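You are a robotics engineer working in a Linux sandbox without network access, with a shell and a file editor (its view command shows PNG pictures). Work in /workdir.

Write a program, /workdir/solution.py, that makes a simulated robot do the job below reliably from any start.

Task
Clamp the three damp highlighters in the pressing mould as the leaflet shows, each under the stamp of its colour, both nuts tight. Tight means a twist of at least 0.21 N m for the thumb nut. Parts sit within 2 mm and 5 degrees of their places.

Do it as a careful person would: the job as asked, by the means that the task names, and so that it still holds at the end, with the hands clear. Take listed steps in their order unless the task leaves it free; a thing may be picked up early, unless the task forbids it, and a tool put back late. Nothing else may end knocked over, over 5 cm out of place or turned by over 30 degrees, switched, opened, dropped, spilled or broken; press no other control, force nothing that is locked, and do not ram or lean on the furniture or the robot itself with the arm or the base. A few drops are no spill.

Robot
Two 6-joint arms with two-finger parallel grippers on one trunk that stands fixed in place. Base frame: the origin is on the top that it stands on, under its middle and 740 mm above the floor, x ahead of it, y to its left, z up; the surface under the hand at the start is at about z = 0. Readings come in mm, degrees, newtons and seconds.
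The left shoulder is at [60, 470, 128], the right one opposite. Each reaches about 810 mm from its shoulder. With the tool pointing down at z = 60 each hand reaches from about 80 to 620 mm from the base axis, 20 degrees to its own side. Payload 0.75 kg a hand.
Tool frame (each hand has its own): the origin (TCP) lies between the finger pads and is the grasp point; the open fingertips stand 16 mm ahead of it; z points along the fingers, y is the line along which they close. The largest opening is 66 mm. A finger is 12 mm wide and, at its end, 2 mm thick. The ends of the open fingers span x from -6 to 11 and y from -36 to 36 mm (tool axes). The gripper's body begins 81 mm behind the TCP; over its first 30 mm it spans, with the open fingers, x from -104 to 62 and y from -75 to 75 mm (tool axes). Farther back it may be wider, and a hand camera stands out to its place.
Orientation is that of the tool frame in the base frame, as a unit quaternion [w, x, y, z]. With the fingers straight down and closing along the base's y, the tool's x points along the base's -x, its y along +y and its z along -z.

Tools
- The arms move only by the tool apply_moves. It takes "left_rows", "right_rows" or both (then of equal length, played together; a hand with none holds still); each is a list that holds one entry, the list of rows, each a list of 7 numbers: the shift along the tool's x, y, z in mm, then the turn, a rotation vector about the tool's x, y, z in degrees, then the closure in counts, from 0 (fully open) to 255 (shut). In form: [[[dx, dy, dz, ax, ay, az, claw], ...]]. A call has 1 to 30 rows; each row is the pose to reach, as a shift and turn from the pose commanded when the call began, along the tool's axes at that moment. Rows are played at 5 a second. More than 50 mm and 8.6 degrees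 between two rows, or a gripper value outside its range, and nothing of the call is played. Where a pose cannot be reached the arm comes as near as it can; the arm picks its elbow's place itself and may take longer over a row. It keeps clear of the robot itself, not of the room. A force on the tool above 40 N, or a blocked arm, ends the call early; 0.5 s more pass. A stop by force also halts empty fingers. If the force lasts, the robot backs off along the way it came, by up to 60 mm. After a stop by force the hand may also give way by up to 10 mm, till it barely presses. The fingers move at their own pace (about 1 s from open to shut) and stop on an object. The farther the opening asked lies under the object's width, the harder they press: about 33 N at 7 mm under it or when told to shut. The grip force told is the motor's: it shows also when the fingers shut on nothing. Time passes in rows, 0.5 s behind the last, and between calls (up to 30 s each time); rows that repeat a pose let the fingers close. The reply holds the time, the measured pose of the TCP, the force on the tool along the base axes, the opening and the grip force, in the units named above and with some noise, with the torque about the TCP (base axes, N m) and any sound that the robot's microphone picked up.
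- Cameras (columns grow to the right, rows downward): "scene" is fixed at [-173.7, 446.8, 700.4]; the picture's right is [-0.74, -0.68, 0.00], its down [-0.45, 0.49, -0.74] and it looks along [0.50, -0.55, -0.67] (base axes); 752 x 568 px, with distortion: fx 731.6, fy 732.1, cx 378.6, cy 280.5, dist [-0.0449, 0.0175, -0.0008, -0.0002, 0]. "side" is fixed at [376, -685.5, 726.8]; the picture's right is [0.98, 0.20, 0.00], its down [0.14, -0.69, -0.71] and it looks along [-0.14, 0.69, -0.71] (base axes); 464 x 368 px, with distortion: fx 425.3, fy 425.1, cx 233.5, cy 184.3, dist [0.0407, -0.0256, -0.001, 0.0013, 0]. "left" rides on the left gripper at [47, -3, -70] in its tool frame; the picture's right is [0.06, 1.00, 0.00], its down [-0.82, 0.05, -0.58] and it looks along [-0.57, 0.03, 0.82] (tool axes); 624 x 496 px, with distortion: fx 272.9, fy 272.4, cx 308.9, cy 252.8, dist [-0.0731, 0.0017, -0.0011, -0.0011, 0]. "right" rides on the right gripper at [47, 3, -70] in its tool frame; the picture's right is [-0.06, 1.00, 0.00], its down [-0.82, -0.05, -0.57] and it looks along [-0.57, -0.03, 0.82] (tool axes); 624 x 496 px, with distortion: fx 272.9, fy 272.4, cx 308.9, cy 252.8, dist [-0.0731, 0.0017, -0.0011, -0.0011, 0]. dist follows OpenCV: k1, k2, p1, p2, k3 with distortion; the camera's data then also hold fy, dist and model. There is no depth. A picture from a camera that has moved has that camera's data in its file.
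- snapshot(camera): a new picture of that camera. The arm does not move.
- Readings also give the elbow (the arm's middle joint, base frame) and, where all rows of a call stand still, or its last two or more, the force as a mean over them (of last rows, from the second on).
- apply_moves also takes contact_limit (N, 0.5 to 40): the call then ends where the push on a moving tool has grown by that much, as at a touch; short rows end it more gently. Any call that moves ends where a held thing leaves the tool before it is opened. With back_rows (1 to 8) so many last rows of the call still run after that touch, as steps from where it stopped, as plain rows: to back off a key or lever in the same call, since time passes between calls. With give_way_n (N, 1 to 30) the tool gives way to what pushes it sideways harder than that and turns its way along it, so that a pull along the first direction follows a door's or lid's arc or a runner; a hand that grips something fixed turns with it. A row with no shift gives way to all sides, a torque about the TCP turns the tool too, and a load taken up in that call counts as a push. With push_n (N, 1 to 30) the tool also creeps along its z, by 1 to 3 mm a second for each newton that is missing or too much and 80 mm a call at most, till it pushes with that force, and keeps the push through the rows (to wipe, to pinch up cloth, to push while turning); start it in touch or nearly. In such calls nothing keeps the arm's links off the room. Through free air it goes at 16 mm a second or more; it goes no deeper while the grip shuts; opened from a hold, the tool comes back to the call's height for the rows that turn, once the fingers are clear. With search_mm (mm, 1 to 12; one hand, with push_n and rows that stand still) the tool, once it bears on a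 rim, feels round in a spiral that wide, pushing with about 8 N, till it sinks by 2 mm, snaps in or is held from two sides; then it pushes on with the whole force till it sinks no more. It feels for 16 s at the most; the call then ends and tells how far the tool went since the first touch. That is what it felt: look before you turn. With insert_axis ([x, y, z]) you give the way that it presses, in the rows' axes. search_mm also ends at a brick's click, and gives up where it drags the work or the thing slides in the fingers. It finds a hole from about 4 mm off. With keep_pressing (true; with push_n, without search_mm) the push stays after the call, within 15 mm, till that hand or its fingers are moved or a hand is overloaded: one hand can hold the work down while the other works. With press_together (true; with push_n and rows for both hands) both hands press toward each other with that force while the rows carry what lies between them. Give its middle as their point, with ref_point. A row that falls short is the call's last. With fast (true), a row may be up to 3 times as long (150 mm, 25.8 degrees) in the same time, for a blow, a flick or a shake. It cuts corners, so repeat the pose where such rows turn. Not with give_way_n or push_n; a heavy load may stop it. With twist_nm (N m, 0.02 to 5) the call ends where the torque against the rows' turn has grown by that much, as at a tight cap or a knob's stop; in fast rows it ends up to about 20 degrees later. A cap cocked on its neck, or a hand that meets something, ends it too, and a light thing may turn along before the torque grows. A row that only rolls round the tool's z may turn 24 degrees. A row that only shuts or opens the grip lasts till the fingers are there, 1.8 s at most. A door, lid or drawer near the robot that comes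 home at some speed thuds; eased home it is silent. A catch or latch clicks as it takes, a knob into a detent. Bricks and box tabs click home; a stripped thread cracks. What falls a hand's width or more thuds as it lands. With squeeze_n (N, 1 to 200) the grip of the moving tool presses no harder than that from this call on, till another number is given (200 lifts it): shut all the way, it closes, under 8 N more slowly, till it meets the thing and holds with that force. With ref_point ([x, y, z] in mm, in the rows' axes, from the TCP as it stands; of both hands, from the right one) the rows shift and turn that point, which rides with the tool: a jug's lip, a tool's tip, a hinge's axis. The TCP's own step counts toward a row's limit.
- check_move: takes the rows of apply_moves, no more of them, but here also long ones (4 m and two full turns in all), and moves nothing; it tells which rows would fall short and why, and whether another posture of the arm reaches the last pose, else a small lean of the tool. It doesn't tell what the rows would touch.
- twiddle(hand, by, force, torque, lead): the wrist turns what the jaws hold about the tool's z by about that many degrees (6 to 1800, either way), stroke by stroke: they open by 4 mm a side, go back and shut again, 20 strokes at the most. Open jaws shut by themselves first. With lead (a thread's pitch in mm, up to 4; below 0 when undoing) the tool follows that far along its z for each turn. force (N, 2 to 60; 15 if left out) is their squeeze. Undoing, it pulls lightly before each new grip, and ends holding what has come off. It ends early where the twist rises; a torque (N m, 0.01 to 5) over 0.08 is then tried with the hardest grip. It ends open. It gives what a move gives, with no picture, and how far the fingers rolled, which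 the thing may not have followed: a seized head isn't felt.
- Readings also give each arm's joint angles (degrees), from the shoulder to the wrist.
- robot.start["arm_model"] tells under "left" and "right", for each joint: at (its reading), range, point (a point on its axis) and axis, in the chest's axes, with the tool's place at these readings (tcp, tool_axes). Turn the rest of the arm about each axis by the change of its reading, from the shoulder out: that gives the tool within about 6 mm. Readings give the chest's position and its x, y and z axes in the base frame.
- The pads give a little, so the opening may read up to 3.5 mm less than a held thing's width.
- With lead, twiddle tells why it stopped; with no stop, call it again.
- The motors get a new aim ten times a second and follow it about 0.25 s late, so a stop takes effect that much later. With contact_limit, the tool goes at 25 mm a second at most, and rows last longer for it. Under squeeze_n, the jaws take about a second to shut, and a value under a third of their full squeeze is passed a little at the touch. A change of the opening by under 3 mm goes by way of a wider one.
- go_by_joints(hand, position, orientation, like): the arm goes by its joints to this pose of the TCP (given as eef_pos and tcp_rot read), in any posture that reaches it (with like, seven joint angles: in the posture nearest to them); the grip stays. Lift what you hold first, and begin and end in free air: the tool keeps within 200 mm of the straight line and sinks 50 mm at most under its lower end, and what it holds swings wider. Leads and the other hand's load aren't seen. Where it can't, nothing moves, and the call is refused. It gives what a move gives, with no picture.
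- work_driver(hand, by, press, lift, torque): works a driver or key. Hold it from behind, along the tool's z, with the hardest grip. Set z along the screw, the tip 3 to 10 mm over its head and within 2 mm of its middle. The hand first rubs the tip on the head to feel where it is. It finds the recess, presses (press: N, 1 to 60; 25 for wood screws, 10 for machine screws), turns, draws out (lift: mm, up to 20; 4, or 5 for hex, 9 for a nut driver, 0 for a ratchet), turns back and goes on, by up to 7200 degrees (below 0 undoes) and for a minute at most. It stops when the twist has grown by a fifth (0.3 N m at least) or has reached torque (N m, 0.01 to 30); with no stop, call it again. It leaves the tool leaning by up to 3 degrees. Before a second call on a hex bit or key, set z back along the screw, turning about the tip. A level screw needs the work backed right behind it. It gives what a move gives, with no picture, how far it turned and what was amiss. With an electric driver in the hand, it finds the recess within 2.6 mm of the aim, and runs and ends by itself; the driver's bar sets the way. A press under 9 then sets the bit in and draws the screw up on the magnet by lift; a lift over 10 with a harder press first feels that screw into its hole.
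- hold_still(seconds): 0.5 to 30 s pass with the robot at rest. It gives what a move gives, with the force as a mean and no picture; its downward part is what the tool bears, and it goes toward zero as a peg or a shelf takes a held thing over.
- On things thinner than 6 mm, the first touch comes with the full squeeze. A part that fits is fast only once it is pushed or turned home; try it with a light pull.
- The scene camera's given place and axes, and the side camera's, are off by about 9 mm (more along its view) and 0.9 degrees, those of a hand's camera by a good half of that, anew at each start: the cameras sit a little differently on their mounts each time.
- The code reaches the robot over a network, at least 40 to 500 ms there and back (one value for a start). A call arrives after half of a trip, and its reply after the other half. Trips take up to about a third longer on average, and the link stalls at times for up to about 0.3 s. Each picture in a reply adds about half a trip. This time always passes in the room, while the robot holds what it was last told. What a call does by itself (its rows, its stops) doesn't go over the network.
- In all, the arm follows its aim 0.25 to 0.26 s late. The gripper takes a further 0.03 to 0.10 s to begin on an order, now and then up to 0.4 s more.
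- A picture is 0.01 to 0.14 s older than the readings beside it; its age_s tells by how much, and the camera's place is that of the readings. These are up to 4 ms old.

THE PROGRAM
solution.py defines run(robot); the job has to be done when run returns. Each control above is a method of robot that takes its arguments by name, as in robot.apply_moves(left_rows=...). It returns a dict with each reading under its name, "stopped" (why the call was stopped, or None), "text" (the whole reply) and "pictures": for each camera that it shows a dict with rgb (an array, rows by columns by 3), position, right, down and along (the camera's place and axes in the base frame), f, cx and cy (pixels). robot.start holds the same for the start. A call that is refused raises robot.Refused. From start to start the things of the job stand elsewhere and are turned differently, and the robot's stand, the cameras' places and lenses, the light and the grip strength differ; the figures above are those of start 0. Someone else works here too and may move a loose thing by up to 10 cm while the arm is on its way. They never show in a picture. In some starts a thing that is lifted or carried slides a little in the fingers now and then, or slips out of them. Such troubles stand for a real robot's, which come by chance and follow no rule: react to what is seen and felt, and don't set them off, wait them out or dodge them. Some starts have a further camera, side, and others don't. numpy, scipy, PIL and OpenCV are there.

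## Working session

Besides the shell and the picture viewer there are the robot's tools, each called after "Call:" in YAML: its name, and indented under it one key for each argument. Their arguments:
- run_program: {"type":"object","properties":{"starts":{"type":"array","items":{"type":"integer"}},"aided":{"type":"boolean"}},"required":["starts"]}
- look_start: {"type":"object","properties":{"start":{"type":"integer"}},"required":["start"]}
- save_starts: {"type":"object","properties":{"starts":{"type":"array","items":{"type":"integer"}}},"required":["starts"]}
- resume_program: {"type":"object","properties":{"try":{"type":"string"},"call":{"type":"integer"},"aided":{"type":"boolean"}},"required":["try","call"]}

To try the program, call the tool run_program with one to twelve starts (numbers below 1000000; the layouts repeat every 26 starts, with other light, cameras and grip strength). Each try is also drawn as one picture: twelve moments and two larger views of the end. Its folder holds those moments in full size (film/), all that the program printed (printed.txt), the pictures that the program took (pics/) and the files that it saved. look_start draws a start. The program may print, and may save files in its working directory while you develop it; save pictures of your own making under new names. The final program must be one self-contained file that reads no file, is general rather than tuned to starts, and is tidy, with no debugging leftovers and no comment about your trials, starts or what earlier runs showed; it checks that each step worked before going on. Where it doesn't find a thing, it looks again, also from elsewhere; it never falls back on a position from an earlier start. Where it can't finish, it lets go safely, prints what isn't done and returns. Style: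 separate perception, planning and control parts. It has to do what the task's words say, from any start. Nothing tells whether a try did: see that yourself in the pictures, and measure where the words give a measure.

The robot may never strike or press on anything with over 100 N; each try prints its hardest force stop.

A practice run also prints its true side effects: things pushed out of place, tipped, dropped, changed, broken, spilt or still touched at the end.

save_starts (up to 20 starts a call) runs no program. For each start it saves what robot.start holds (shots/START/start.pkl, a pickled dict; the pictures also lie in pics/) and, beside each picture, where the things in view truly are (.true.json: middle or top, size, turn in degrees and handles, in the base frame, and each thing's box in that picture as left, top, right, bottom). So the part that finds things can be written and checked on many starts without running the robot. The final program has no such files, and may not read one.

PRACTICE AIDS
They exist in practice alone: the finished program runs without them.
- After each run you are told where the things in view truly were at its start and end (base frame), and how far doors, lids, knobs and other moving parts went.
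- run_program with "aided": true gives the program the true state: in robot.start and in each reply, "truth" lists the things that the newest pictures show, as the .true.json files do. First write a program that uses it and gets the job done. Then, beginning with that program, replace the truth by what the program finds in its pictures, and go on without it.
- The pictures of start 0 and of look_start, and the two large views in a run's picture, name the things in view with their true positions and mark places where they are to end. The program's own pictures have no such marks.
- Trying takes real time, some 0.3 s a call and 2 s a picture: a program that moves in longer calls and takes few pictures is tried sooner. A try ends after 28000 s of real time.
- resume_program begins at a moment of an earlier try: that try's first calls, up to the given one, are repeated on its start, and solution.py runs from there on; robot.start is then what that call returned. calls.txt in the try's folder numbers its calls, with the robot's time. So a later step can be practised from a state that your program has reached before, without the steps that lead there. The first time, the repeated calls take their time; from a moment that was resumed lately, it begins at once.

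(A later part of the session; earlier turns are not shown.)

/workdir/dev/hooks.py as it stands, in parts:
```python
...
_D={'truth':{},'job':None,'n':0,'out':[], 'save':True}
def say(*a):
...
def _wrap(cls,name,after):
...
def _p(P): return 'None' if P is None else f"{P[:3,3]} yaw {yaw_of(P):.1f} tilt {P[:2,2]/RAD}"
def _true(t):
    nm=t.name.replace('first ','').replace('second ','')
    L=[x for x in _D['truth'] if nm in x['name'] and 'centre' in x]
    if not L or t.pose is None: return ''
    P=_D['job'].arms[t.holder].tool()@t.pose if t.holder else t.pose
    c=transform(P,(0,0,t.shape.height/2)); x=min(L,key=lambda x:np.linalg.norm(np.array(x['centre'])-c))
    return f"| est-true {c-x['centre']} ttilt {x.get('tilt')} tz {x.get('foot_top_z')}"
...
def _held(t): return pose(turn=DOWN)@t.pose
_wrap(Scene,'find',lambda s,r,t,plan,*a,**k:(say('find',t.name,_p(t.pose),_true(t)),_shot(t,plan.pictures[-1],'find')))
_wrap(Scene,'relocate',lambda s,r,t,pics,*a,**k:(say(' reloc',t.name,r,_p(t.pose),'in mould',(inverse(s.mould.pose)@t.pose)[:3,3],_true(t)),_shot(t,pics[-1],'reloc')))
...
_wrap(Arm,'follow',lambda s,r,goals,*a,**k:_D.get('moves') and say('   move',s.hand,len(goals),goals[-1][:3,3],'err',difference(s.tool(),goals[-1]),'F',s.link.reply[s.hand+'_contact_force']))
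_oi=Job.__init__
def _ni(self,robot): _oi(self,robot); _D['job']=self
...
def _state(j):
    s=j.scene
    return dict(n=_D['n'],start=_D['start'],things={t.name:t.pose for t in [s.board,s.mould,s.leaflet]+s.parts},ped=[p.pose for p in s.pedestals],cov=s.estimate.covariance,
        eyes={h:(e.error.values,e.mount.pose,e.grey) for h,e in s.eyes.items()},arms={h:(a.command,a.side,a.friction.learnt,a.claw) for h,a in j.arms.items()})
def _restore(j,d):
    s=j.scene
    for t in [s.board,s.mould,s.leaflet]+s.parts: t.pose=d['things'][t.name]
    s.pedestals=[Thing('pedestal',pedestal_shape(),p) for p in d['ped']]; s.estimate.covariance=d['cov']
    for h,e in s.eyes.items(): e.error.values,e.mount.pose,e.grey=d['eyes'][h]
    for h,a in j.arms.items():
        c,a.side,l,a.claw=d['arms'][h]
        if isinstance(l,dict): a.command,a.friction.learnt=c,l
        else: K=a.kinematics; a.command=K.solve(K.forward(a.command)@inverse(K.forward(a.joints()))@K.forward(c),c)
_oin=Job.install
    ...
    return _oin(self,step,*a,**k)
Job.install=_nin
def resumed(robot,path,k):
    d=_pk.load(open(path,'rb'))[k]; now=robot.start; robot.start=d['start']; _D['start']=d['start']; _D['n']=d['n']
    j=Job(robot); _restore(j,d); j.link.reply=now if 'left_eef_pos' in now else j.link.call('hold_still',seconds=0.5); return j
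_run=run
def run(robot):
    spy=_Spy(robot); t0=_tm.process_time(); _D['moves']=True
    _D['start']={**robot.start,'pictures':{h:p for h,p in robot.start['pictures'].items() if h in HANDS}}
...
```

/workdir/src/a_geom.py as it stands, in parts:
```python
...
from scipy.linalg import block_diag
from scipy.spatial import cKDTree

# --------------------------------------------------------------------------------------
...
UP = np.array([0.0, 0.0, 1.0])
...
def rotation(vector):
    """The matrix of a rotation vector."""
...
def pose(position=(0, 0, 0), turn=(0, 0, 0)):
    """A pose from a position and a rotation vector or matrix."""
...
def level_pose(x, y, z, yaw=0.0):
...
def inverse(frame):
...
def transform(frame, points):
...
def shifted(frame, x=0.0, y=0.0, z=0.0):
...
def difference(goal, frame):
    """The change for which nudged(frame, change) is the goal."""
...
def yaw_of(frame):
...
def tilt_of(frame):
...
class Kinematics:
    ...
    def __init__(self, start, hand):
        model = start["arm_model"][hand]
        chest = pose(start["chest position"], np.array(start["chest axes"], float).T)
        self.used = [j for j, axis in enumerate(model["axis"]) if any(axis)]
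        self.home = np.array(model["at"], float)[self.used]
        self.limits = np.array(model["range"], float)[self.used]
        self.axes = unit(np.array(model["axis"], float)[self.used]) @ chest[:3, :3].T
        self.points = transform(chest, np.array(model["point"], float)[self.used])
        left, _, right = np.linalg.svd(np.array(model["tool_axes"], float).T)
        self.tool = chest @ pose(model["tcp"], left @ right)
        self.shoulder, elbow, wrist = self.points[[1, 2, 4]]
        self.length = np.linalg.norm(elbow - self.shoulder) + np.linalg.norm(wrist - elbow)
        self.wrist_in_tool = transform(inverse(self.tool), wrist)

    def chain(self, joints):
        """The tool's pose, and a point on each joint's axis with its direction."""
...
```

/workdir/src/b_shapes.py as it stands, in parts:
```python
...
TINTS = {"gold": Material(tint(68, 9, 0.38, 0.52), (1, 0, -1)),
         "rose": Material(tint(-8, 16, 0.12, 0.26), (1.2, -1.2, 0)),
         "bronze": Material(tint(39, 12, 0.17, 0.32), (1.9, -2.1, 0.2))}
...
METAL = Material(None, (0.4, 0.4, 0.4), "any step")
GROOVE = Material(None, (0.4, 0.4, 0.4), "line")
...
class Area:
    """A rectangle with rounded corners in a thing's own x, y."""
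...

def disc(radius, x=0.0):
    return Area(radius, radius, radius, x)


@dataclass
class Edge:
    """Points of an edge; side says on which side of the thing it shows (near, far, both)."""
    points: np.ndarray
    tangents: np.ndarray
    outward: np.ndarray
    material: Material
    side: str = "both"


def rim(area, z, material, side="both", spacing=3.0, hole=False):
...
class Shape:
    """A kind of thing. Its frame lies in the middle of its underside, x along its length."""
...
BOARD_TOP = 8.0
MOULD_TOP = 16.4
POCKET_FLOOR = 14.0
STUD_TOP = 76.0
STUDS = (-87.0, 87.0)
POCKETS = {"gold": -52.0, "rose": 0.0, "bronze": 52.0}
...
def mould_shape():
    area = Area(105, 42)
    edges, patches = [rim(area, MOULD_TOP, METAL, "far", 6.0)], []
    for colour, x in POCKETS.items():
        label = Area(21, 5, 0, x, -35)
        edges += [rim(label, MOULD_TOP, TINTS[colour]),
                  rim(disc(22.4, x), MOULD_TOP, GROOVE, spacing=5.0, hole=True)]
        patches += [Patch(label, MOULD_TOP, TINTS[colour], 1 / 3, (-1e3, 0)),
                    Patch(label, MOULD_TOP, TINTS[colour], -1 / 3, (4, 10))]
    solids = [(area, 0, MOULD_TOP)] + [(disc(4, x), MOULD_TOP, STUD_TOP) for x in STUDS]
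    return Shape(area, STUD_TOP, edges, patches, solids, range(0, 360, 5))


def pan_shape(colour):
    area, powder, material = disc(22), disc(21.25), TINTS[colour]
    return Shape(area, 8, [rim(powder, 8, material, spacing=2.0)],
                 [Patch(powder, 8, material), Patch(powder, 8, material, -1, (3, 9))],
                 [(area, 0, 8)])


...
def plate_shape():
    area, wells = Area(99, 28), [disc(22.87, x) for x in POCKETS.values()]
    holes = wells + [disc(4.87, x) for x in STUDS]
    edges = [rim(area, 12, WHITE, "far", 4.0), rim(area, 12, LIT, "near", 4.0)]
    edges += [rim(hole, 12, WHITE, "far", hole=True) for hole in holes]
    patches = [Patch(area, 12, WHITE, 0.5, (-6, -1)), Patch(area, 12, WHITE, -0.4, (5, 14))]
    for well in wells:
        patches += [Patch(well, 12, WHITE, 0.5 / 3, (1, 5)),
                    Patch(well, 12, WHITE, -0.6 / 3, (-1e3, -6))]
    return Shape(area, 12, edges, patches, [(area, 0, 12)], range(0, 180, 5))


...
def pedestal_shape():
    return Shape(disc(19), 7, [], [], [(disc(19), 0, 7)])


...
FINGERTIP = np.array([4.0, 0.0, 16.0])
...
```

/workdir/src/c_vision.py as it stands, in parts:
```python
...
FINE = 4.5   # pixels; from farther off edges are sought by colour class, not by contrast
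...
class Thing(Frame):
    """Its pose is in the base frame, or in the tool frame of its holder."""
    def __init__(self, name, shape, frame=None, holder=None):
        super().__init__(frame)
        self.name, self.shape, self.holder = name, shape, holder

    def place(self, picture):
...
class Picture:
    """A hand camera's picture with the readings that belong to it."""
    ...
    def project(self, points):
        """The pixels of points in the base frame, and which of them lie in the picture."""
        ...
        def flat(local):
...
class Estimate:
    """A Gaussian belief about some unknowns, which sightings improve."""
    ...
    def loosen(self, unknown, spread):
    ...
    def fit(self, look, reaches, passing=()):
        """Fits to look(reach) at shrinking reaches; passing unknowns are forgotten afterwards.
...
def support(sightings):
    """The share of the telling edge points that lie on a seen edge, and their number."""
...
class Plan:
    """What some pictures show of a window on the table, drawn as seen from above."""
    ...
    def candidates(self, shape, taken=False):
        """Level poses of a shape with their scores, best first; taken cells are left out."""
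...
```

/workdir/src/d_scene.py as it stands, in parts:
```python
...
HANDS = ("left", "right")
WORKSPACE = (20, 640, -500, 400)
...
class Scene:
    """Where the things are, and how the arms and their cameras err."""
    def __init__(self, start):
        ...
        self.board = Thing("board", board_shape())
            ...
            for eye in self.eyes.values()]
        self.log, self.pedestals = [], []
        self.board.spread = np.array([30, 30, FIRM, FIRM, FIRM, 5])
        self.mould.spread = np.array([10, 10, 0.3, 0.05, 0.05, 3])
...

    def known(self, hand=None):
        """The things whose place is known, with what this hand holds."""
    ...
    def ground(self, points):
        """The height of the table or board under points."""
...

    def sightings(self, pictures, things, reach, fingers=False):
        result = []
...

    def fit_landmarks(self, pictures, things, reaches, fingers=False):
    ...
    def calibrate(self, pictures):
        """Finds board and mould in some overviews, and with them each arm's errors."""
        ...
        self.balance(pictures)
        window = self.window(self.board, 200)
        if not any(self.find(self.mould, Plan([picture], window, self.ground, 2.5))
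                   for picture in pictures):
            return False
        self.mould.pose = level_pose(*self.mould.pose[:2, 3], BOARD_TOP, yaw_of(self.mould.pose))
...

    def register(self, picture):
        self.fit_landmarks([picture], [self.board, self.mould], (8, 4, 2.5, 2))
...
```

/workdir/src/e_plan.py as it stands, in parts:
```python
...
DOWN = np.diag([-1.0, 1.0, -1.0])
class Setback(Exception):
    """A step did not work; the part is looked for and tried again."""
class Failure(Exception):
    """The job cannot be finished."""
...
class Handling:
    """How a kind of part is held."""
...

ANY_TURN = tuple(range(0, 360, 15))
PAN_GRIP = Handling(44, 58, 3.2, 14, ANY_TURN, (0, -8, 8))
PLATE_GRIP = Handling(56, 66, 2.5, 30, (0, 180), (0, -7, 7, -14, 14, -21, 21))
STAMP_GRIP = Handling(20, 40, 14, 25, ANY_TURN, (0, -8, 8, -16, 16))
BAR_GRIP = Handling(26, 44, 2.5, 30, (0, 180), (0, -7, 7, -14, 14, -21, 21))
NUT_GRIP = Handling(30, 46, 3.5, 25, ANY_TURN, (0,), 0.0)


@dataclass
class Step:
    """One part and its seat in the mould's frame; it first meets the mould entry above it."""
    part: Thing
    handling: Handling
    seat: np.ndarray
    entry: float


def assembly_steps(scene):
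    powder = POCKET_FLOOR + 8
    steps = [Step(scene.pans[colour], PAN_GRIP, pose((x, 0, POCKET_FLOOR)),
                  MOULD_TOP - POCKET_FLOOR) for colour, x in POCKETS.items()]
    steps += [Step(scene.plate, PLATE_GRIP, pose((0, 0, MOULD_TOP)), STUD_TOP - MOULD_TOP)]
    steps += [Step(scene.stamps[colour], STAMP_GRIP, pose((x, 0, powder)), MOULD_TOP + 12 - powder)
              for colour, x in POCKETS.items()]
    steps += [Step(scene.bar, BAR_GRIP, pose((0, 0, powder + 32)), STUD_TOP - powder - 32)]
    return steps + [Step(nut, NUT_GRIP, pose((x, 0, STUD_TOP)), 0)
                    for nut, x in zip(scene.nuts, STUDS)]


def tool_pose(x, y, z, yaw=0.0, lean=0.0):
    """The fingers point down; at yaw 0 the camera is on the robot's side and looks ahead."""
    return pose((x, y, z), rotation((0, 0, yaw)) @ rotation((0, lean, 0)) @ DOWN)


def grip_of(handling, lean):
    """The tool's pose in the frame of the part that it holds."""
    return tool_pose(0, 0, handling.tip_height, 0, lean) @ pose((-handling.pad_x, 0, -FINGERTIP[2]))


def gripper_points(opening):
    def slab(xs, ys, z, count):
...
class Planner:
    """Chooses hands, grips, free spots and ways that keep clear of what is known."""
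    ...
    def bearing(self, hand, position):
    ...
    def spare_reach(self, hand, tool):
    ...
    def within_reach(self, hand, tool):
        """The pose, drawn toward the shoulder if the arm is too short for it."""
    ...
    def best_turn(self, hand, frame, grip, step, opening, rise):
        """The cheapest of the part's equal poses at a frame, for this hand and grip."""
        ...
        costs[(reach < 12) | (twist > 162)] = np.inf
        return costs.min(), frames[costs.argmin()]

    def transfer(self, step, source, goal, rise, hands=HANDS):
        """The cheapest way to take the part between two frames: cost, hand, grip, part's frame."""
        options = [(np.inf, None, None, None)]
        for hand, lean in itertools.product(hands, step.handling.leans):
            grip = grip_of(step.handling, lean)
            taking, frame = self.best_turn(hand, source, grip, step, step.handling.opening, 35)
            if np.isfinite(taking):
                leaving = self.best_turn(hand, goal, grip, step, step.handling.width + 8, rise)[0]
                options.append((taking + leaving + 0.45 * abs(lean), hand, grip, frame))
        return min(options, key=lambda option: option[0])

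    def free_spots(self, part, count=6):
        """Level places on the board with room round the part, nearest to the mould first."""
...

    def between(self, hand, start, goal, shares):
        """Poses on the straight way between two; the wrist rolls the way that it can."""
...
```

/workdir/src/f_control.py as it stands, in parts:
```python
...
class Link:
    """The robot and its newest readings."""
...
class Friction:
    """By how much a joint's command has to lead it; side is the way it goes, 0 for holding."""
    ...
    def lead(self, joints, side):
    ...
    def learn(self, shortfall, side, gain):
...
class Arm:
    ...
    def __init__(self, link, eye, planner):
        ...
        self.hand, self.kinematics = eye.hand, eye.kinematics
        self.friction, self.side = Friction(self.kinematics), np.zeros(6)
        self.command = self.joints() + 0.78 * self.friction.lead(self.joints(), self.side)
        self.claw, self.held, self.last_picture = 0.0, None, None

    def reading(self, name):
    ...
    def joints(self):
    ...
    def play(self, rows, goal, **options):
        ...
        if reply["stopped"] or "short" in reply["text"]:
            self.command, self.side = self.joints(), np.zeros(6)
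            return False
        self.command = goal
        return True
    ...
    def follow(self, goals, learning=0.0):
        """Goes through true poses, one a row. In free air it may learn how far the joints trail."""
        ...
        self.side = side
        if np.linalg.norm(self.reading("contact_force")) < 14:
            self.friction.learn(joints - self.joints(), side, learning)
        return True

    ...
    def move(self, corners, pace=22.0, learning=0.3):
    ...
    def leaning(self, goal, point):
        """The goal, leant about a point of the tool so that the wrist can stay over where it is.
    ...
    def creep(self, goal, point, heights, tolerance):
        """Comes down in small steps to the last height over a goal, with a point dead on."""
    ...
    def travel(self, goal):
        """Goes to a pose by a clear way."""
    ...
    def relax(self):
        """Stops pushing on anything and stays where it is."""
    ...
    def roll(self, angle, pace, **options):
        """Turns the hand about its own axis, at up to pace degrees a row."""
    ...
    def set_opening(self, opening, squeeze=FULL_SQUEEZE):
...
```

View /workdir/start0/pics/000_scene.png

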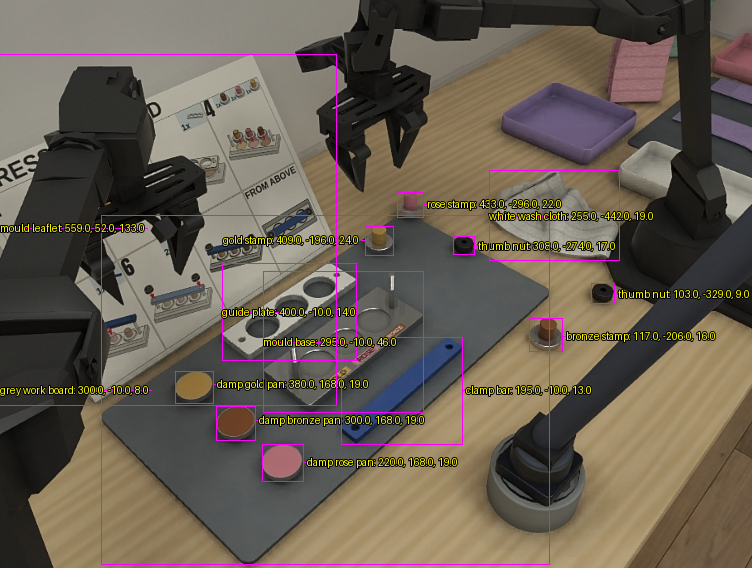

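```bash
cd /workdir; cp -r src dev/src_old_0; python3 - <<'EOF'
import re
def sub(path, pairs):
    s=open(path).read()
    for a,b in pairs:
        assert s.count(a)==1,(path,a,s.count(a))
        s=s.replace(a,b)
    open(path,'w').write(s)
sub('src/a_geom.py',[("from scipy.spatial import cKDTree\n",""),("self.shoulder)\n\n\n","self.shoulder)\n\n")] if open('src/a_geom.py').read().endswith("\n\n\n") else [("from scipy.spatial import cKDTree\n","")])
sub('src/b_shapes.py',[
("""def disc(radius, x=0.0):
    return Area(radius, radius, radius, x)
""","""def disc(radius, x=0.0):
    return Area(radius, radius, radius, x)


@dataclass(frozen=True)
class Pierced:
    \"\"\"An area with holes in it.\"\"\"
    area: Area
    holes: tuple

    def distance(self, points):
        return np.max([self.area.distance(points)]
                      + [-hole.distance(points) for hole in self.holes], axis=0)
"""),
("MOULD_TOP = 16.4\nPOCKET_FLOOR = 14.0\n","MOULD_TOP = 16.0\nPOCKET_FLOOR = 13.5\n"),
("""[rim(area, MOULD_TOP, METAL, "far", 6.0)], []""","""[rim(area, MOULD_TOP + 0.2, METAL, spacing=6.0)], []"""),
("edges += [rim(label, MOULD_TOP, TINTS[colour]),","edges += [rim(label, MOULD_TOP + 0.4, TINTS[colour]),"),
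("rim(disc(22.4, x), MOULD_TOP, GROOVE","rim(disc(22.4, x), MOULD_TOP + 0.2, GROOVE"),
("disc(21.25)","disc(21.5)"),
("return Shape(area, 12, edges, patches, [(area, 0, 12)], range(0, 180, 5))","return Shape(area, 12, edges, patches, [(Pierced(area, tuple(wells)), 0, 12)], range(0, 180, 5))"),
("Shape(disc(19), 7, [], [], [(disc(19), 0, 7)])","Shape(disc(16), 7, [], [], [(disc(16), 0, 7)])"),
])
sub('src/c_vision.py',[
("""        self.name, self.shape, self.holder = name, shape, holder
""","""        self.name, self.shape, self.holder, self.seated = name, shape, holder, False
""")])
s=open('src/d_scene.py').read()
a=s.index("    def register(self, picture):")
s=s[:a]+'''    def survey(self, pictures):
        """Searches the whole table for the things that are not known yet."""
        for things, cell in (([self.leaflet, self.plate, self.bar], 4),
                             ([*self.pans.values(), *self.stamps.values(), *self.nuts], 2)):
            plan = Plan(pictures, WORKSPACE, self.ground, cell)
            for thing in things:
                if thing.pose is None and self.find(thing, plan):
                    self.note_pedestal(thing)

    def note_pedestal(self, thing):
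        if thing in self.pans.values() and thing.pose[2, 3] > BOARD_TOP + 4:
            self.pedestals.append(Thing("pedestal", pedestal_shape(),
                                        level_pose(*thing.pose[:2, 3], BOARD_TOP)))

    def register(self, picture):
        """Corrects the arm's errors, and follows the mould, which stands loose on the board."""
        before, landmarks = self.mould.pose, [self.board, self.mould]
        self.estimate.loosen(self.mould, (0.4, 0.4, 0, 0, 0, 0.15))
        self.fit_landmarks([picture], landmarks, (8, 4, 2.5, 2))
        share, count = support(self.sightings([picture], [self.mould], 2))
        if count > 40 and share < 0.5 and self.find_mould([picture]):
            self.estimate.loosen(self.mould, (3, 3, 0, 0, 0, 1))
            self.fit_landmarks([picture], landmarks, (8, 4, 2.5, 2))
        for part in self.parts:
            if part.seated:
                part.pose = self.mould.pose @ inverse(before) @ part.pose

    def find_mould(self, pictures):
        """Searches the board for the mould's labels; without a clear find nothing changes."""
        probe = Thing("mould base", self.mould.shape)
        plan = Plan(pictures, self.window(self.board.pose, 260), self.ground, 2.5)
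        for _, frame in itertools.islice(plan.candidates(probe.shape), 2):
            before, self.mould.pose = self.mould.pose, frame
            spread = self.mould.spread
            share = self.refine(self.mould, pictures, (8, 8, 0.3, 0.05, 0.05, 5), 9)
            self.mould.spread = spread
            if share > 0.7:
                return True
            self.mould.pose = before
        return False

    @staticmethod
    def window(frame, radius):
        x, y = frame[:2, 3]
        return x - radius, x + radius, y - radius, y + radius

    def backing(self, thing, pictures):
        """How well pictures bear out a thing's pose, from 0 to 1."""
        share, count = support(self.sightings(pictures, [thing], 2))
        return share * min(count / 25, 1)

    def refine(self, thing, pictures, spread, error):
        """Fits one thing that is at most about so far off; returns the backing of the result."""
        pixels = max(error * picture.focal[0] / distance(picture.camera, thing.place(picture))
                     for picture in pictures)
        reaches = [reach for reach in (pixels, 0.7 * pixels, 0.4 * pixels) if reach > FINE]
        thing.spread = np.array(spread, float)
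        Estimate([thing]).fit(lambda reach: self.sightings(pictures, [thing], reach),
                              reaches + [5, 4, 2.5, 2])
        return self.backing(thing, pictures)

    def best_fit(self, thing, pictures, guesses):
        """Fits from (pose, spread) guesses, likeliest first; a later one must be clearly better."""
        best = (-1.0, None)
        for thing.pose, spread in guesses:
            share = self.refine(thing, pictures, spread, 5)
            if share > best[0] + 0.12:
                best = share, thing.pose
            if best[0] > 0.85:
                break
        thing.pose = best[1]
        return best[0]

    def on_edge(self, thing):
        """Whether it lies across the board's edge, where it may be tipped."""
        outline = thing.shape.footprint.outline(5.0)[0]
        points = transform(inverse(self.board.pose) @ thing.pose, np.c_[outline, 0 * outline[:, 0]])
        away = self.board.shape.footprint.distance(points)
        return away.min() < 1 and away.max() > -1

    def relocate(self, thing, pictures):
        """Fits a thing that is roughly known to close pictures; mostly it lies flat."""
        guesses = [(thing.pose, (5, 5, 4, 10, 10, 4))]
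        if not self.on_edge(thing):
            x, y, z = thing.pose[:3, 3]
            floor, yaw = self.ground(thing.pose[:3, 3]), yaw_of(thing.pose)
            guesses.insert(0, (level_pose(x, y, floor, yaw), (5, 5, 0.6, 0.5, 0.5, 4))
                           if abs(z - floor) < 4 else (level_pose(x, y, z, yaw), (5, 5, 4, 1, 1, 4)))
        return self.best_fit(thing, pictures, guesses)

    def relocate_held(self, thing, picture, firm):
        """Fits a held part, which may have slid or swung between the pads."""
        held, pad = thing.pose, pose(FINGERTIP - (0, 0, 4))
        guesses = [(held, (2, 0.5, 1.0, 0.3, 0.3, 0.3) if firm else (2, 0.5, 1.0, 1.5, 3, 1.5))]
        for across, down, swing in ((0, 4, 0), (0, 10, 0), (-7, 2, 0), (7, 2, 0), (0, 0, -12),
                                    (0, 0, 12), (0, 16, 0), (0, 4, -28), (0, 4, 28)):
            guesses.append((pad @ pose((across, 0, down), (0, swing, 0)) @ inverse(pad) @ held,
                            (4, 0.5, 4, 1.5, 8, 1.5)))
        return self.best_fit(thing, [picture], guesses)

    def taken(self, thing, points, raised):
        """Where a thing cannot lie: on its twin, or on the ground where something else is."""
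        result = np.zeros(points.shape[:-1], bool)
        for other in self.known() + self.fixtures:
            twin = thing in self.nuts and other in self.nuts
            if other is not thing and (twin or not raised):
                local = (points - other.pose[:2, 3]) @ other.pose[:2, :2]
                result |= other.shape.solids[0][0].distance(local) < 5
        return result

    def find(self, thing, plan, raised=False):
        """Searches a plan for a thing; where it is not found, its place becomes unknown."""
        thing.pose, best = None, (0.0, None)
        found = plan.candidates(thing.shape, self.taken(thing, plan.grid, raised))
        for score, frame in itertools.islice(found, 6):
            if best[0] > score + 0.9:
                break
            thing.pose = frame
            top = transform(frame, [(0, 0, thing.shape.height / 2)])
            pictures = [picture for picture in plan.pictures if picture.project(top)[1][0]]
            share = self.refine(thing, pictures or plan.pictures, (8, 8, 5, 6, 6, 5), 9)
            if share > 0.6 + 0.1 * raised and score + share > max(best[0], 1.1):
                best = score + share, thing.pose
        thing.pose = best[1]
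        return thing.pose is not None

    def find_near(self, thing, pictures, place):
        """Searches round a place: on the ground first, then on top of other things."""
        window, cell = self.window(place, 150), 2 if len(thing.shape.yaws) == 1 else 4
        for rise in (0, 12, 24, 45, 72):
            plan = Plan(pictures, window, lambda points: self.ground(points) + rise, cell)
            if self.find(thing, plan, rise > 0):
                return True
        return False
'''
s=s.replace("        self.log, self.pedestals = [], []\n","        self.pedestals = []\n")
s=s.replace('''        window = self.window(self.board, 200)
        if not any(self.find(self.mould, Plan([picture], window, self.ground, 2.5))
                   for picture in pictures):
''','''        window = self.window(self.board.pose, 200)
        if not any(self.find(self.mould, Plan([picture], window, self.ground, 2.5))
                   for picture in pictures):
''')
s=s.replace('''        probe = Thing("mould base", self.mould.shape)
''','').replace("plan.candidates(probe.shape), 2)","plan.candidates(self.mould.shape), 2)")
s=s.replace('''            spread = self.mould.spread
            share = self.refine(self.mould, pictures, (8, 8, 0.3, 0.05, 0.05, 5), 9)
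            self.mould.spread = spread
            if share > 0.7:
''','''            if self.refine(self.mould, pictures, (8, 8, 0.3, 0.05, 0.05, 5), 9) > 0.7:
''')
s=s.replace('''    def sightings(self, pictures''','''    def surface(self, points, ignored):
        """The height of what lies right under points."""
        result = self.ground(points)
        for thing in self.known():
            if thing is not ignored:
                area, _, high = thing.shape.solids[0]
                inside = area.distance(transform(inverse(thing.pose), points)) < 0
                result = np.maximum(result, inside * (thing.pose[2, 3] + high))
        return result

    def sightings(self, pictures''')
open('src/d_scene.py','w').write(s)

s=open('src/e_plan.py').read()
a=s.index("ANY_TURN = tuple"); b=s.index("def tool_pose(")
s=s[:a]+'''ANY_TURN = tuple(range(0, 360, 15))
PAN_GRIP = Handling(44, 58, 3.0, 14, ANY_TURN, (0, -8, 8))
PLATE_GRIP = Handling(56, 66, 2.5, 30, (0, 180), (0, -7, 7, -14, 14, -21, 21))
STAMP_GRIP = Handling(21, 40, 13, 25, ANY_TURN, (0, -8, 8, -16, 16))
BAR_GRIP = Handling(26, 44, 2.5, 30, (0, 180), (0, -7, 7, -14, 14, -21, 21))
NUT_GRIP = Handling(29.5, 46, 4.5, 20, ANY_TURN, (0,), 0.0)

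POWDER_TOP = POCKET_FLOOR + 8
BAR_TOP = POWDER_TOP + 32 + 10
THREAD_START = STUD_TOP - 6   # where a nut's underside rests before it is turned
PITCH = 1.25


@dataclass
class Step:
    """One part and its seat in the mould's frame."""
    part: Thing
    handling: Handling
    seat: np.ndarray
    entry: float          # how far over its seat it first meets the mould
    tolerance: float      # how far beside its seat it may be seen
    feet: tuple = (0,)    # the places along it that have to pass the entry

    def offsets(self, frame):
        """How far beside and how far over their places its feet are, for a pose in the mould."""
        feet = np.array([(x, 0, 0) for x in self.feet])
        found = transform(inverse(self.seat) @ frame, feet)
        away = found[np.argsort(found[:, 0])] - feet
        return np.linalg.norm(away[:, :2], axis=1).max(), away[:, 2].max()


def assembly_steps(scene):
    steps = [Step(scene.pans[colour], PAN_GRIP, pose((x, 0, POCKET_FLOOR)),
                  MOULD_TOP - POCKET_FLOOR, 1.0) for colour, x in POCKETS.items()]
    steps += [Step(scene.plate, PLATE_GRIP, pose((0, 0, MOULD_TOP)), STUD_TOP - MOULD_TOP, 2.5, STUDS)]
    steps += [Step(scene.stamps[colour], STAMP_GRIP, pose((x, 0, POWDER_TOP)),
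                   MOULD_TOP + 12 - POWDER_TOP, 1.2) for colour, x in POCKETS.items()]
    steps += [Step(scene.bar, BAR_GRIP, pose((0, 0, BAR_TOP - 10)), STUD_TOP - BAR_TOP + 10, 2.5, STUDS)]
    return steps + [Step(nut, NUT_GRIP, pose((x, 0, THREAD_START)), STUD_TOP - THREAD_START, 1.8)
                    for nut, x in zip(scene.nuts, STUDS)]


'''+s[b:]
s=s.replace('''    def between(self, hand''','''    def next_move(self, step):
        """The hand and grip that take the part, and a spot to pass it on by, if one is needed."""
        part, seat = step.part, self.scene.mould.pose @ step.seat
        cost, hand, grip = self.transfer(step, part.pose, seat, step.entry + 15)
        if step.handling is NUT_GRIP and self.scene.on_edge(part) and tilt_of(part.pose) > 4:
            cost += 500
        options = [(cost, hand, grip, None)]
        for spot in self.free_spots(part) if cost > 30 else []:
            first, hand, grip = self.transfer(step, part.pose, spot, 15)
            second = self.transfer(step, spot, seat, step.entry + 15)[0]
            options.append((first + second + 10, hand, grip, spot))
        best = min(options, key=lambda option: option[0])
        if not np.isfinite(best[0]):
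            raise Failure("the " + part.name + " is out of reach")
        return best[1:]

    def between(self, hand''')
s=s.replace('''        """The cheapest way to take the part between two frames: cost, hand, grip, part's frame."""
        options = [(np.inf, None, None, None)]''','''        """The cheapest way to take the part between two frames: its cost, hand and grip."""
        options = [(np.inf, None, None)]''')
s=s.replace("taking, frame = self.best_turn(hand, source, grip, step, step.handling.opening, 35)","taking = self.best_turn(hand, source, grip, step, step.handling.opening, 35)[0]")
s=s.replace("0.45 * abs(lean), hand, grip, frame))","0.45 * abs(lean), hand, grip))")
s=s.replace("def transfer(self, step, source, goal, rise, hands=HANDS):","def transfer(self, step, source, goal, rise):").replace("itertools.product(hands, step","itertools.product(HANDS, step")
s=s.replace("        return costs.min(), frames[costs.argmin()]","        return costs.min(), frames[costs.argmin()] if np.isfinite(costs.min()) else None")
open('src/e_plan.py','w').write(s)

sub('src/f_control.py',[
("""        self.friction, self.side = Friction(self.kinematics), np.zeros(6)
        self.command = self.joints() + 0.78 * self.friction.lead(self.joints(), self.side)
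        self.claw, self.held, self.last_picture = 0.0, None, None
""","""        self.friction = Friction(self.kinematics)
        self.claw, self.held, self.last_picture = 0.0, None, None
        self.guess_command()

    def guess_command(self):
        \"\"\"At the start and after a stop the command is not known; the next free move tells it.\"\"\"
        self.side, self.guessed = np.zeros(6), True
        self.command = self.joints() + 0.8 * self.friction.lead(self.joints(), self.side)
"""),
("""            self.command, self.side = self.joints(), np.zeros(6)
            return False
""","""            self.guess_command()
            return False
"""),
("""        if np.linalg.norm(self.reading("contact_force")) < 14:
            self.friction.learn(joints - self.joints(), side, learning)
""","""        if learning and np.linalg.norm(self.reading("contact_force")) < 14:
            if self.guessed and side.all():
                self.command, self.guessed = self.command - (joints - self.joints()), False
            else:
                self.friction.learn(joints - self.joints(), side, learning)
"""),
])
EOF
cat > src/g_skills.py <<'EOF'


# --------------------------------------------------------------------------------------
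# Control: the skills of a hand
# --------------------------------------------------------------------------------------

ROLL_LIMIT = 150.0
TURNING_SQUEEZE = 12


class Hand(Arm):
    """Each skill checks its result, and raises Setback where that is amiss."""

    def __init__(self, link, eye, planner):
        super().__init__(link, eye, planner)
        self.scene = planner.scene

    def look(self):
        picture = self.picture()
        self.scene.register(picture)
        return picture

    def holds(self, step):
        return abs(self.opening() + 1 - step.handling.width) < 4

    def rise(self, height):
        """Goes straight up, as far as the arm reaches."""
        tool = self.tool()
        for step in np.linspace(height, 0, 8):
            if self.planner.spare_reach(self.hand, shifted(tool, z=step)) > 6:
                break
        goals = [shifted(tool, z=step)]
        if step < height:
            goals.append(self.planner.within_reach(self.hand, shifted(tool, z=height)))
        self.move(goals, 10)

    def grasp_pose(self, step, grip):
        """Where the tool takes the part as it now lies, with the fingertips off the ground."""
        part, opening = step.part, step.handling.opening
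        frame = self.planner.best_turn(self.hand, part.pose, grip, step, opening, 35)[1]
        if frame is None:
            raise Setback("the " + part.name + " lies out of this hand's reach")
        part.pose, points = frame, transform(frame @ grip, gripper_points(opening))
        lift = np.clip((self.scene.surface(points, part) + 1.2 - points[:, 2]).max(), 0, 2.5)
        return shifted(frame @ grip, z=lift)

    def approach(self, step, grip):
        """Comes to just over the part, making sure on the way where it lies."""
        scene, part = self.scene, step.part
        over = part.shape.height - step.handling.tip_height
        self.travel(self.planner.within_reach(
            self.hand, shifted(self.grasp_pose(step, grip), z=over + 65)))
        pictures, expected = [self.look()], part.pose
        if scene.relocate(part, pictures) < 0.75:
            if not scene.find_near(part, pictures, expected) or distance(part.pose, expected) > 25:
                raise Setback("the " + part.name + " is not where it was")
        self.travel(shifted(self.grasp_pose(step, grip), z=over + 14))
        pictures.append(self.look())
        if min(scene.relocate(part, pictures), scene.backing(part, pictures[1:])) < 0.6:
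            part.pose = None
            raise Setback("the " + part.name + " has moved")
        goal = self.grasp_pose(step, grip)
        self.creep(goal, FINGERTIP, (over + 7, over + 3.5), 0.8)
        return goal

    def take(self, step, grip):
        part = step.part
        self.set_opening(step.handling.opening)
        goal = self.approach(step, grip)
        self.creep(goal, FINGERTIP, (2, 0), 0.7)
        if difference(self.tool(), goal)[2] < 2.5:
            self.set_opening(0, step.handling.squeeze)
        if not self.holds(step):
            part.pose = None
            raise Setback("the " + part.name + " was missed")
        part.pose, part.holder, part.seated = inverse(self.tool()) @ part.pose, self.hand, False
        self.held = part
        self.rise(14)
        self.watch(step)

    def watch(self, step):
        """Checks that the part is still held, and sees how it sits between the pads."""
        if not self.holds(step):
            raise Setback("the " + step.part.name + " has slipped out")
        if self.scene.relocate_held(step.part, self.look(), step.handling is NUT_GRIP) < 0.5:
            raise Setback("the " + step.part.name + " has shifted in the fingers")

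    def over(self, step, frame, rise):
        """The equal of a frame that the held part is best brought to."""
        best = self.planner.best_turn(self.hand, frame, inverse(step.part.pose), step,
                                      step.handling.width + 8, rise)[1]
        if best is None:
            raise Setback("the " + step.part.name + " cannot be put there as it is held")
        return best

    def let_go(self, step):
        """Opens, rises clear and looks at the part where it has come to lie."""
        part = step.part
        if self.held:
            part.pose, part.holder, self.held = self.tool() @ part.pose, None, None
        self.relax()
        self.set_opening(step.handling.width + 9)
        self.rise(part.shape.height - step.handling.tip_height + 25)
        return self.look()

    def set_down(self, step, spot):
        part = step.part
        frame = self.over(step, spot, 15)
        self.travel(shifted(frame @ inverse(part.pose), z=14))
        if not self.holds(step):
            raise Setback("the " + part.name + " has slipped out")
        self.scene.relocate_held(part, self.look(), step.handling is NUT_GRIP)
        self.move([shifted(frame @ inverse(part.pose), z=4)], 5)
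        self.move([shifted(frame @ inverse(part.pose), z=-1.5)], 2, 0)
        if self.scene.relocate(part, [self.let_go(step)]) < 0.6:
            part.pose = None
            raise Setback("the " + part.name + " does not lie where it was put")

    def seat_pose(self, step, frame, height):
        """The tool's pose for the held part at a height over its frame in the mould."""
        return shifted(self.scene.mould.pose @ frame @ inverse(step.part.pose), z=height)

    def press(self, step, frame, height, pace):
        """Lowers the held part where it may meet something; returns by how much it fell short."""
        goal = self.leaning(self.seat_pose(step, frame, height), step.part.pose[:3, 3])
        if not self.move([goal], pace, 0):
            raise Setback("the " + step.part.name + " was stopped on its way down")
        return difference(self.tool(), goal)[2]

    def wiggle(self, step, frame, height, radius):
        """Feels round in a widening and narrowing spiral while it presses lightly."""
        goals = []
        for row, size in enumerate(np.sin(np.linspace(0.35, np.pi, 28))):
            offset = radius * size * rotation((0, 0, 45 * row))[:, 0]
            turn = (len(step.feet) - 1) * 0.45 * radius * size * np.sin(1.3 * row)
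            goal = self.seat_pose(step, frame @ pose(offset, (0, 0, turn)), height)
            goals.append(self.leaning(goal, step.part.pose[:3, 3]))
        self.follow(goals)

    def held_offsets(self, step):
        self.watch(step)
        return step.offsets(inverse(self.scene.mould.pose) @ self.tool() @ step.part.pose)

    def enter(self, step, frame):
        """Brings the held part from over the mould through the entry to its seat."""
        part, depth = step.part, step.entry - 4
        passed = step.entry - min(1.8, 0.55 * step.entry)
        for radius in (1.4, 2.0, 2.6):
            self.move([self.seat_pose(step, frame, step.entry + 7)], 5)
            self.watch(step)
            self.creep(self.seat_pose(step, frame, step.entry), part.pose[:3, 3], (4.5, 3, 2), 0.45)
            self.press(step, frame, depth, 1.5)
            if self.held_offsets(step)[1] < passed:
                return
            self.wiggle(step, frame, depth, radius)
            if self.held_offsets(step)[1] < passed:
                return
        raise Setback("the " + part.name + " does not go in")

    def insert(self, step):
        part, mould = step.part, self.scene.mould
        frame = inverse(mould.pose) @ self.over(step, mould.pose @ step.seat, step.entry + 14)
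        self.travel(self.seat_pose(step, frame, step.entry + 14))
        self.watch(step)
        self.enter(step, frame)
        if step.entry > 4:
            for height in np.linspace(step.entry - 4, 2, 2 + int(step.entry / 14))[1:]:
                if self.press(step, frame, height, 3) > 3:
                    self.wiggle(step, frame, height, 1.0)
                    if self.press(step, frame, height, 3) > 3:
                        raise Setback("the " + part.name + " sticks on its way down")
            if step.handling is STAMP_GRIP:
                self.creep(self.seat_pose(step, frame, 0), part.pose[:3, 3], (1.5,), 0.4)
            self.press(step, frame, -1.5, 1.5)

    def wrist_roll(self):
        return self.joints()[5]

    def nut_pose(self, nut):
        """The tool's pose round a nut on its stud, with the wrist rolled as it is."""
        heading = yaw_of(self.tool() @ pose(turn=DOWN))
        return level_pose(*nut.pose[:3, 3], heading) @ grip_of(NUT_GRIP, 0)

    def regrip(self, nut, squeeze):
        """Opens, rolls the wrist back and takes hold of the nut again."""
        self.relax()
        self.set_opening(NUT_GRIP.width + 9)
        self.roll(-ROLL_LIMIT - self.wrist_roll(), 24)
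        self.creep(shifted(self.nut_pose(nut), z=-0.5), FINGERTIP * UP, (0,), 0.6)
        self.set_opening(0, squeeze)
        if abs(self.opening() + 1 - NUT_GRIP.width) > 4:
            raise Setback("the " + nut.name + " was missed on its stud")

    def turn_nut(self, nut, angle, pace):
        start = self.wrist_roll()
        self.roll(min(angle, ROLL_LIMIT - start), pace)
        nut.pose = shifted(nut.pose, z=-PITCH * (self.wrist_roll() - start) / 360)
EOF
cat > src/h_job.py <<'EOF'


# --------------------------------------------------------------------------------------
# The job
# --------------------------------------------------------------------------------------

OVERVIEWS = {"left": [(330, 170, 250, 0), (300, 130, 170, -80), (170, 170, 250, 0)],
             "right": [(340, -260, 250, 0), (300, -110, 170, 80), (170, -250, 250, 0)]}
FURTHER_VIEWS = {"left": [(380, 60, 200, -30), (250, 250, 220, 60), (230, 100, 220, -130)],
                 "right": [(400, -330, 200, -40), (260, -330, 230, -100), (250, -140, 220, 150)]}
PARKED = {"left": (220, 330, 200, -20), "right": (220, -330, 200, 20)}


class Job:
    def __init__(self, robot):
        self.link, self.scene = Link(robot), Scene(robot.start)
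        self.planner = Planner(self.scene)
        self.hands = {name: Hand(self.link, self.scene.eyes[name], self.planner) for name in HANDS}
        self.steps, self.active = assembly_steps(self.scene), self.hands["right"]

    def park(self, name):
        hand, goal = self.hands[name], tool_pose(*PARKED[name])
        if distance(hand.tool(), goal) > 30:
            hand.travel(goal)

    def use(self, name):
        """The hand of that name, with the other one out of its way."""
        self.park(HANDS[1 - HANDS.index(name)])
        self.active = self.hands[name]
        return self.active

    def tour(self, views):
        pictures = []
        for name, hand in self.hands.items():
            for view in views[name]:
                hand.move([tool_pose(*view)], 32.0)
                pictures.append(hand.picture())
            hand.move([tool_pose(*PARKED[name])], 32.0)
        return pictures

    def survey(self):
        scene, start = self.scene, self.link.reply
        pictures = [Picture(scene.eyes[name], start["pictures"][name], start) for name in HANDS]
        pictures += self.tour(OVERVIEWS)
        if not scene.calibrate(pictures):
            pictures += self.tour(FURTHER_VIEWS)
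            if not scene.calibrate(pictures):
                raise Failure("the mould was not found")
        scene.survey(pictures)

    def search(self, part):
        """Looks for a part round the hand that last had to do with it, then everywhere."""
        scene, hand = self.scene, self.active
        place = hand.tool()
        for turn in (0, 70, -70):
            heading = self.planner.bearing(hand.hand, place[:3, 3]) + turn
            view = tool_pose(*place[:2, 3], 165, heading) @ pose((20, 0, 0))
            hand.travel(self.planner.within_reach(hand.hand, view))
            if scene.find_near(part, [hand.look()], place):
                return
        for views in (OVERVIEWS, FURTHER_VIEWS):
            for name in HANDS:
                self.park(name)
            pictures = self.tour(views)
            for picture in pictures:
                scene.register(picture)
            scene.survey(pictures)
            if part.pose is not None:
                return
        raise Failure("the " + part.name + " was not found")

    def free_hand(self, step):
        """Puts down what the hand still holds, and brings it up, open and empty."""
        hand, part = self.active, step.part
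        if hand.held and hand.holds(step):
            hand.rise(max(0.0, BOARD_TOP + STUD_TOP + 12 - (hand.tool() @ part.pose)[2, 3])
                      if self.planner.is_over_mould(hand.tool()) else 0.0)
            for spot in self.planner.free_spots(part):
                try:
                    return hand.set_down(step, spot)
                except Setback:
                    if not (hand.held and hand.holds(step)):
                        break
        if hand.held:
            part.pose, part.holder, hand.held = None, None, None
        hand.set_opening(step.handling.opening)
        hand.rise(max(20.0, 110 - hand.tool()[2, 3]))

    def is_seated(self, step, picture):
        scene, part = self.scene, step.part
        if scene.refine(part, [picture], (3, 3, 2, 3, 3, 2), 4) < 0.55:
            part.pose = None
            return False
        beside, over = step.offsets(inverse(scene.mould.pose) @ part.pose)
        return beside < step.tolerance and over < 1.2 * len(step.feet) and tilt_of(part.pose) < 4

    def place(self, step):
        """One attempt: the part goes to its seat, or to a spot from where it can."""
        if step.part.pose is None:
            self.search(step.part)
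        name, grip, spot = self.planner.next_move(step)
        hand = self.use(name)
        hand.take(step, grip)
        if spot is not None:
            return hand.set_down(step, spot)
        hand.insert(step)
        if step.handling is NUT_GRIP:
            return self.start_nut(hand, step)
        step.part.seated = self.is_seated(step, hand.let_go(step))

    def start_nut(self, hand, step):
        nut = step.part
        nut.pose, nut.holder, hand.held = self.scene.mould.pose @ step.seat, None, None
        nut.seated = True
        hand.turn_nut(nut, 300, 20)
        while True:
            gap = (inverse(self.scene.mould.pose) @ nut.pose)[2, 3] - BAR_TOP - 0.6
            if gap < 0.1:
                break
            hand.regrip(nut, TURNING_SQUEEZE)
            hand.turn_nut(nut, gap / PITCH * 360, 20)
        self.scene.refine(nut, [hand.let_go(step)], (0.3, 0.3, 2, 0.1, 0.1, 0.1), 3)

    def install(self, step):
        for _ in range(10):
            try:
                self.place(step)
            except Setback as setback:
                print(setback)
                self.free_hand(step)
            if step.part.seated:
                return
        raise Failure("the " + step.part.name + " could not be seated")

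    def tighten(self):
        pass

    def work(self):
        self.survey()
        for step in self.steps:
            self.install(step)
        self.tighten()
        for name in HANDS:
            self.park(name)


def run(robot):
    Job(robot).work()
EOF
rm src/g_job.py
python3 - <<'EOF'
s=open('/workdir/src/e_plan.py').read()
s=s.replace('''    def free_spots(self''','''    def is_over_mould(self, frame):
        mould = self.scene.mould
        return mould.shape.footprint.distance(transform(inverse(mould.pose), frame[:3, 3])) < 10

    def free_spots(self''')
open('/workdir/src/e_plan.py','w').write(s)
s=open('/workdir/dev/hooks.py').read()
s=s.replace("_D['job'].arms","_D['job'].hands").replace("j.arms","j.hands")
a=s.index("_wrap(Scene,'find'"); b=s.index("_oi=Job.__init__")
s=s[:a]+'''def _inm(t):
    s=_D['job'].scene
    return '' if t.pose is None else f"in mould {(inverse(s.mould.pose)@t.pose)[:3,3]}"
def _tm_rel(t):
    nm=t.name.replace('first ','').replace('second ','')
    M=[x for x in _D['truth'] if 'mould base' in x['name']]; L=[x for x in _D['truth'] if nm in x['name'] and 'centre' in x]
    if not M or not L: return ''
    x=min(L,key=lambda x:np.linalg.norm(np.array(x['centre'])-M[0]['centre'])); return f"| true rel {np.array(x['centre'])-M[0]['centre']} tilt {x.get('tilt')}"
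_wrap(Scene,'find',lambda s,r,t,plan,*a,**k:say('find',t.name,a,_p(t.pose),_true(t)))
_wrap(Scene,'find_mould',lambda s,r,*a,**k:say('FIND MOULD',r,_p(s.mould.pose)))
_wrap(Scene,'relocate',lambda s,r,t,pics,*a,**k:say(' reloc',t.name,r,_p(t.pose),_true(t)))
_wrap(Scene,'relocate_held',lambda s,r,t,pic,*a,**k:say(' held',t.name,r,_p(_held(t)),'w',pic.opening,_true(t)))
_wrap(Scene,'calibrate',lambda s,r,*a:say('calib',r,_p(s.mould.pose)))
_wrap(Planner,'next_move',lambda s,r,step,*a,**k:say('choose',step.part.name,r[0],'lean',round(tilt_of(r[1]@pose(turn=DOWN))),'spot',None if r[2] is None else r[2][:2,3]))
_wrap(Hand,'held_offsets',lambda s,r,step:say(' PROBE',step.part.name,'beside',r[0],'over entry',r[1]-step.entry,'F',s.reading('contact_force')))
_wrap(Hand,'wiggle',lambda s,r,step,f,h,rad:say(' WIGGLE',step.part.name,h,rad))
_wrap(Hand,'turn_nut',lambda s,r,nut,*a,**k:say(' turn',_inm(nut),'j6',s.wrist_roll(),'Mz',s.reading('moment')[2],'F',s.reading('contact_force')))
_wrap(Job,'is_seated',lambda s,r,step,*a,**k:say(' SEATED',step.part.name,r,None if step.part.pose is None else (np.round(step.offsets(inverse(s.scene.mould.pose)@step.part.pose),2).tolist(),_inm(step.part),round(tilt_of(step.part.pose),1)),_tm_rel(step.part)))
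_wrap(Job,'start_nut',lambda s,r,hand,step,*a,**k:say(' NUT DOWN',_inm(step.part),_true(step.part)))
_wrap(Arm,'follow',lambda s,r,goals,*a,**k:_D.get('moves') and say('   move',s.hand,len(goals),goals[-1][:3,3],'err',difference(s.tool(),goals[-1]),'F',s.link.reply[s.hand+'_contact_force']))
_osb=Setback.__init__
def _nsb(self,*a): _osb(self,*a); say('SETBACK',*a)
Setback.__init__=_nsb
'''+s[b:]
s=s.replace("things={t.name:t.pose for","seated=[t.name for t in s.parts if t.seated],things={t.name:t.pose for")
s=s.replace("t.pose=d['things'][t.name]\n","t.pose=d['things'][t.name]; t.seated=t.name in d.get('seated',())\n")
s=s.replace("        if isinstance(l,dict): a.command,a.friction.learnt=c,l\n","        if isinstance(l,dict): a.command,a.friction.learnt,a.guessed=c,l,False\n")
s=s.replace("Job.install=_nin\n","""Job.install=_nin
_ot=Job.tighten
def _nt(self,*a,**k):
    _D.setdefault('ck',{}).setdefault(10,_pk.loads(_pk.dumps(_state(self)))); say('=== STEP 10 tighten cpu',_tm.process_time())
    return _ot(self,*a,**k)
Job.tighten=_nt
""")
open('/workdir/dev/hooks.py','w').write(s)
EOF
./build.sh; python3 -m pyflakes solution.py 2>/dev/null | head
```

```text
1912 solution.py
```

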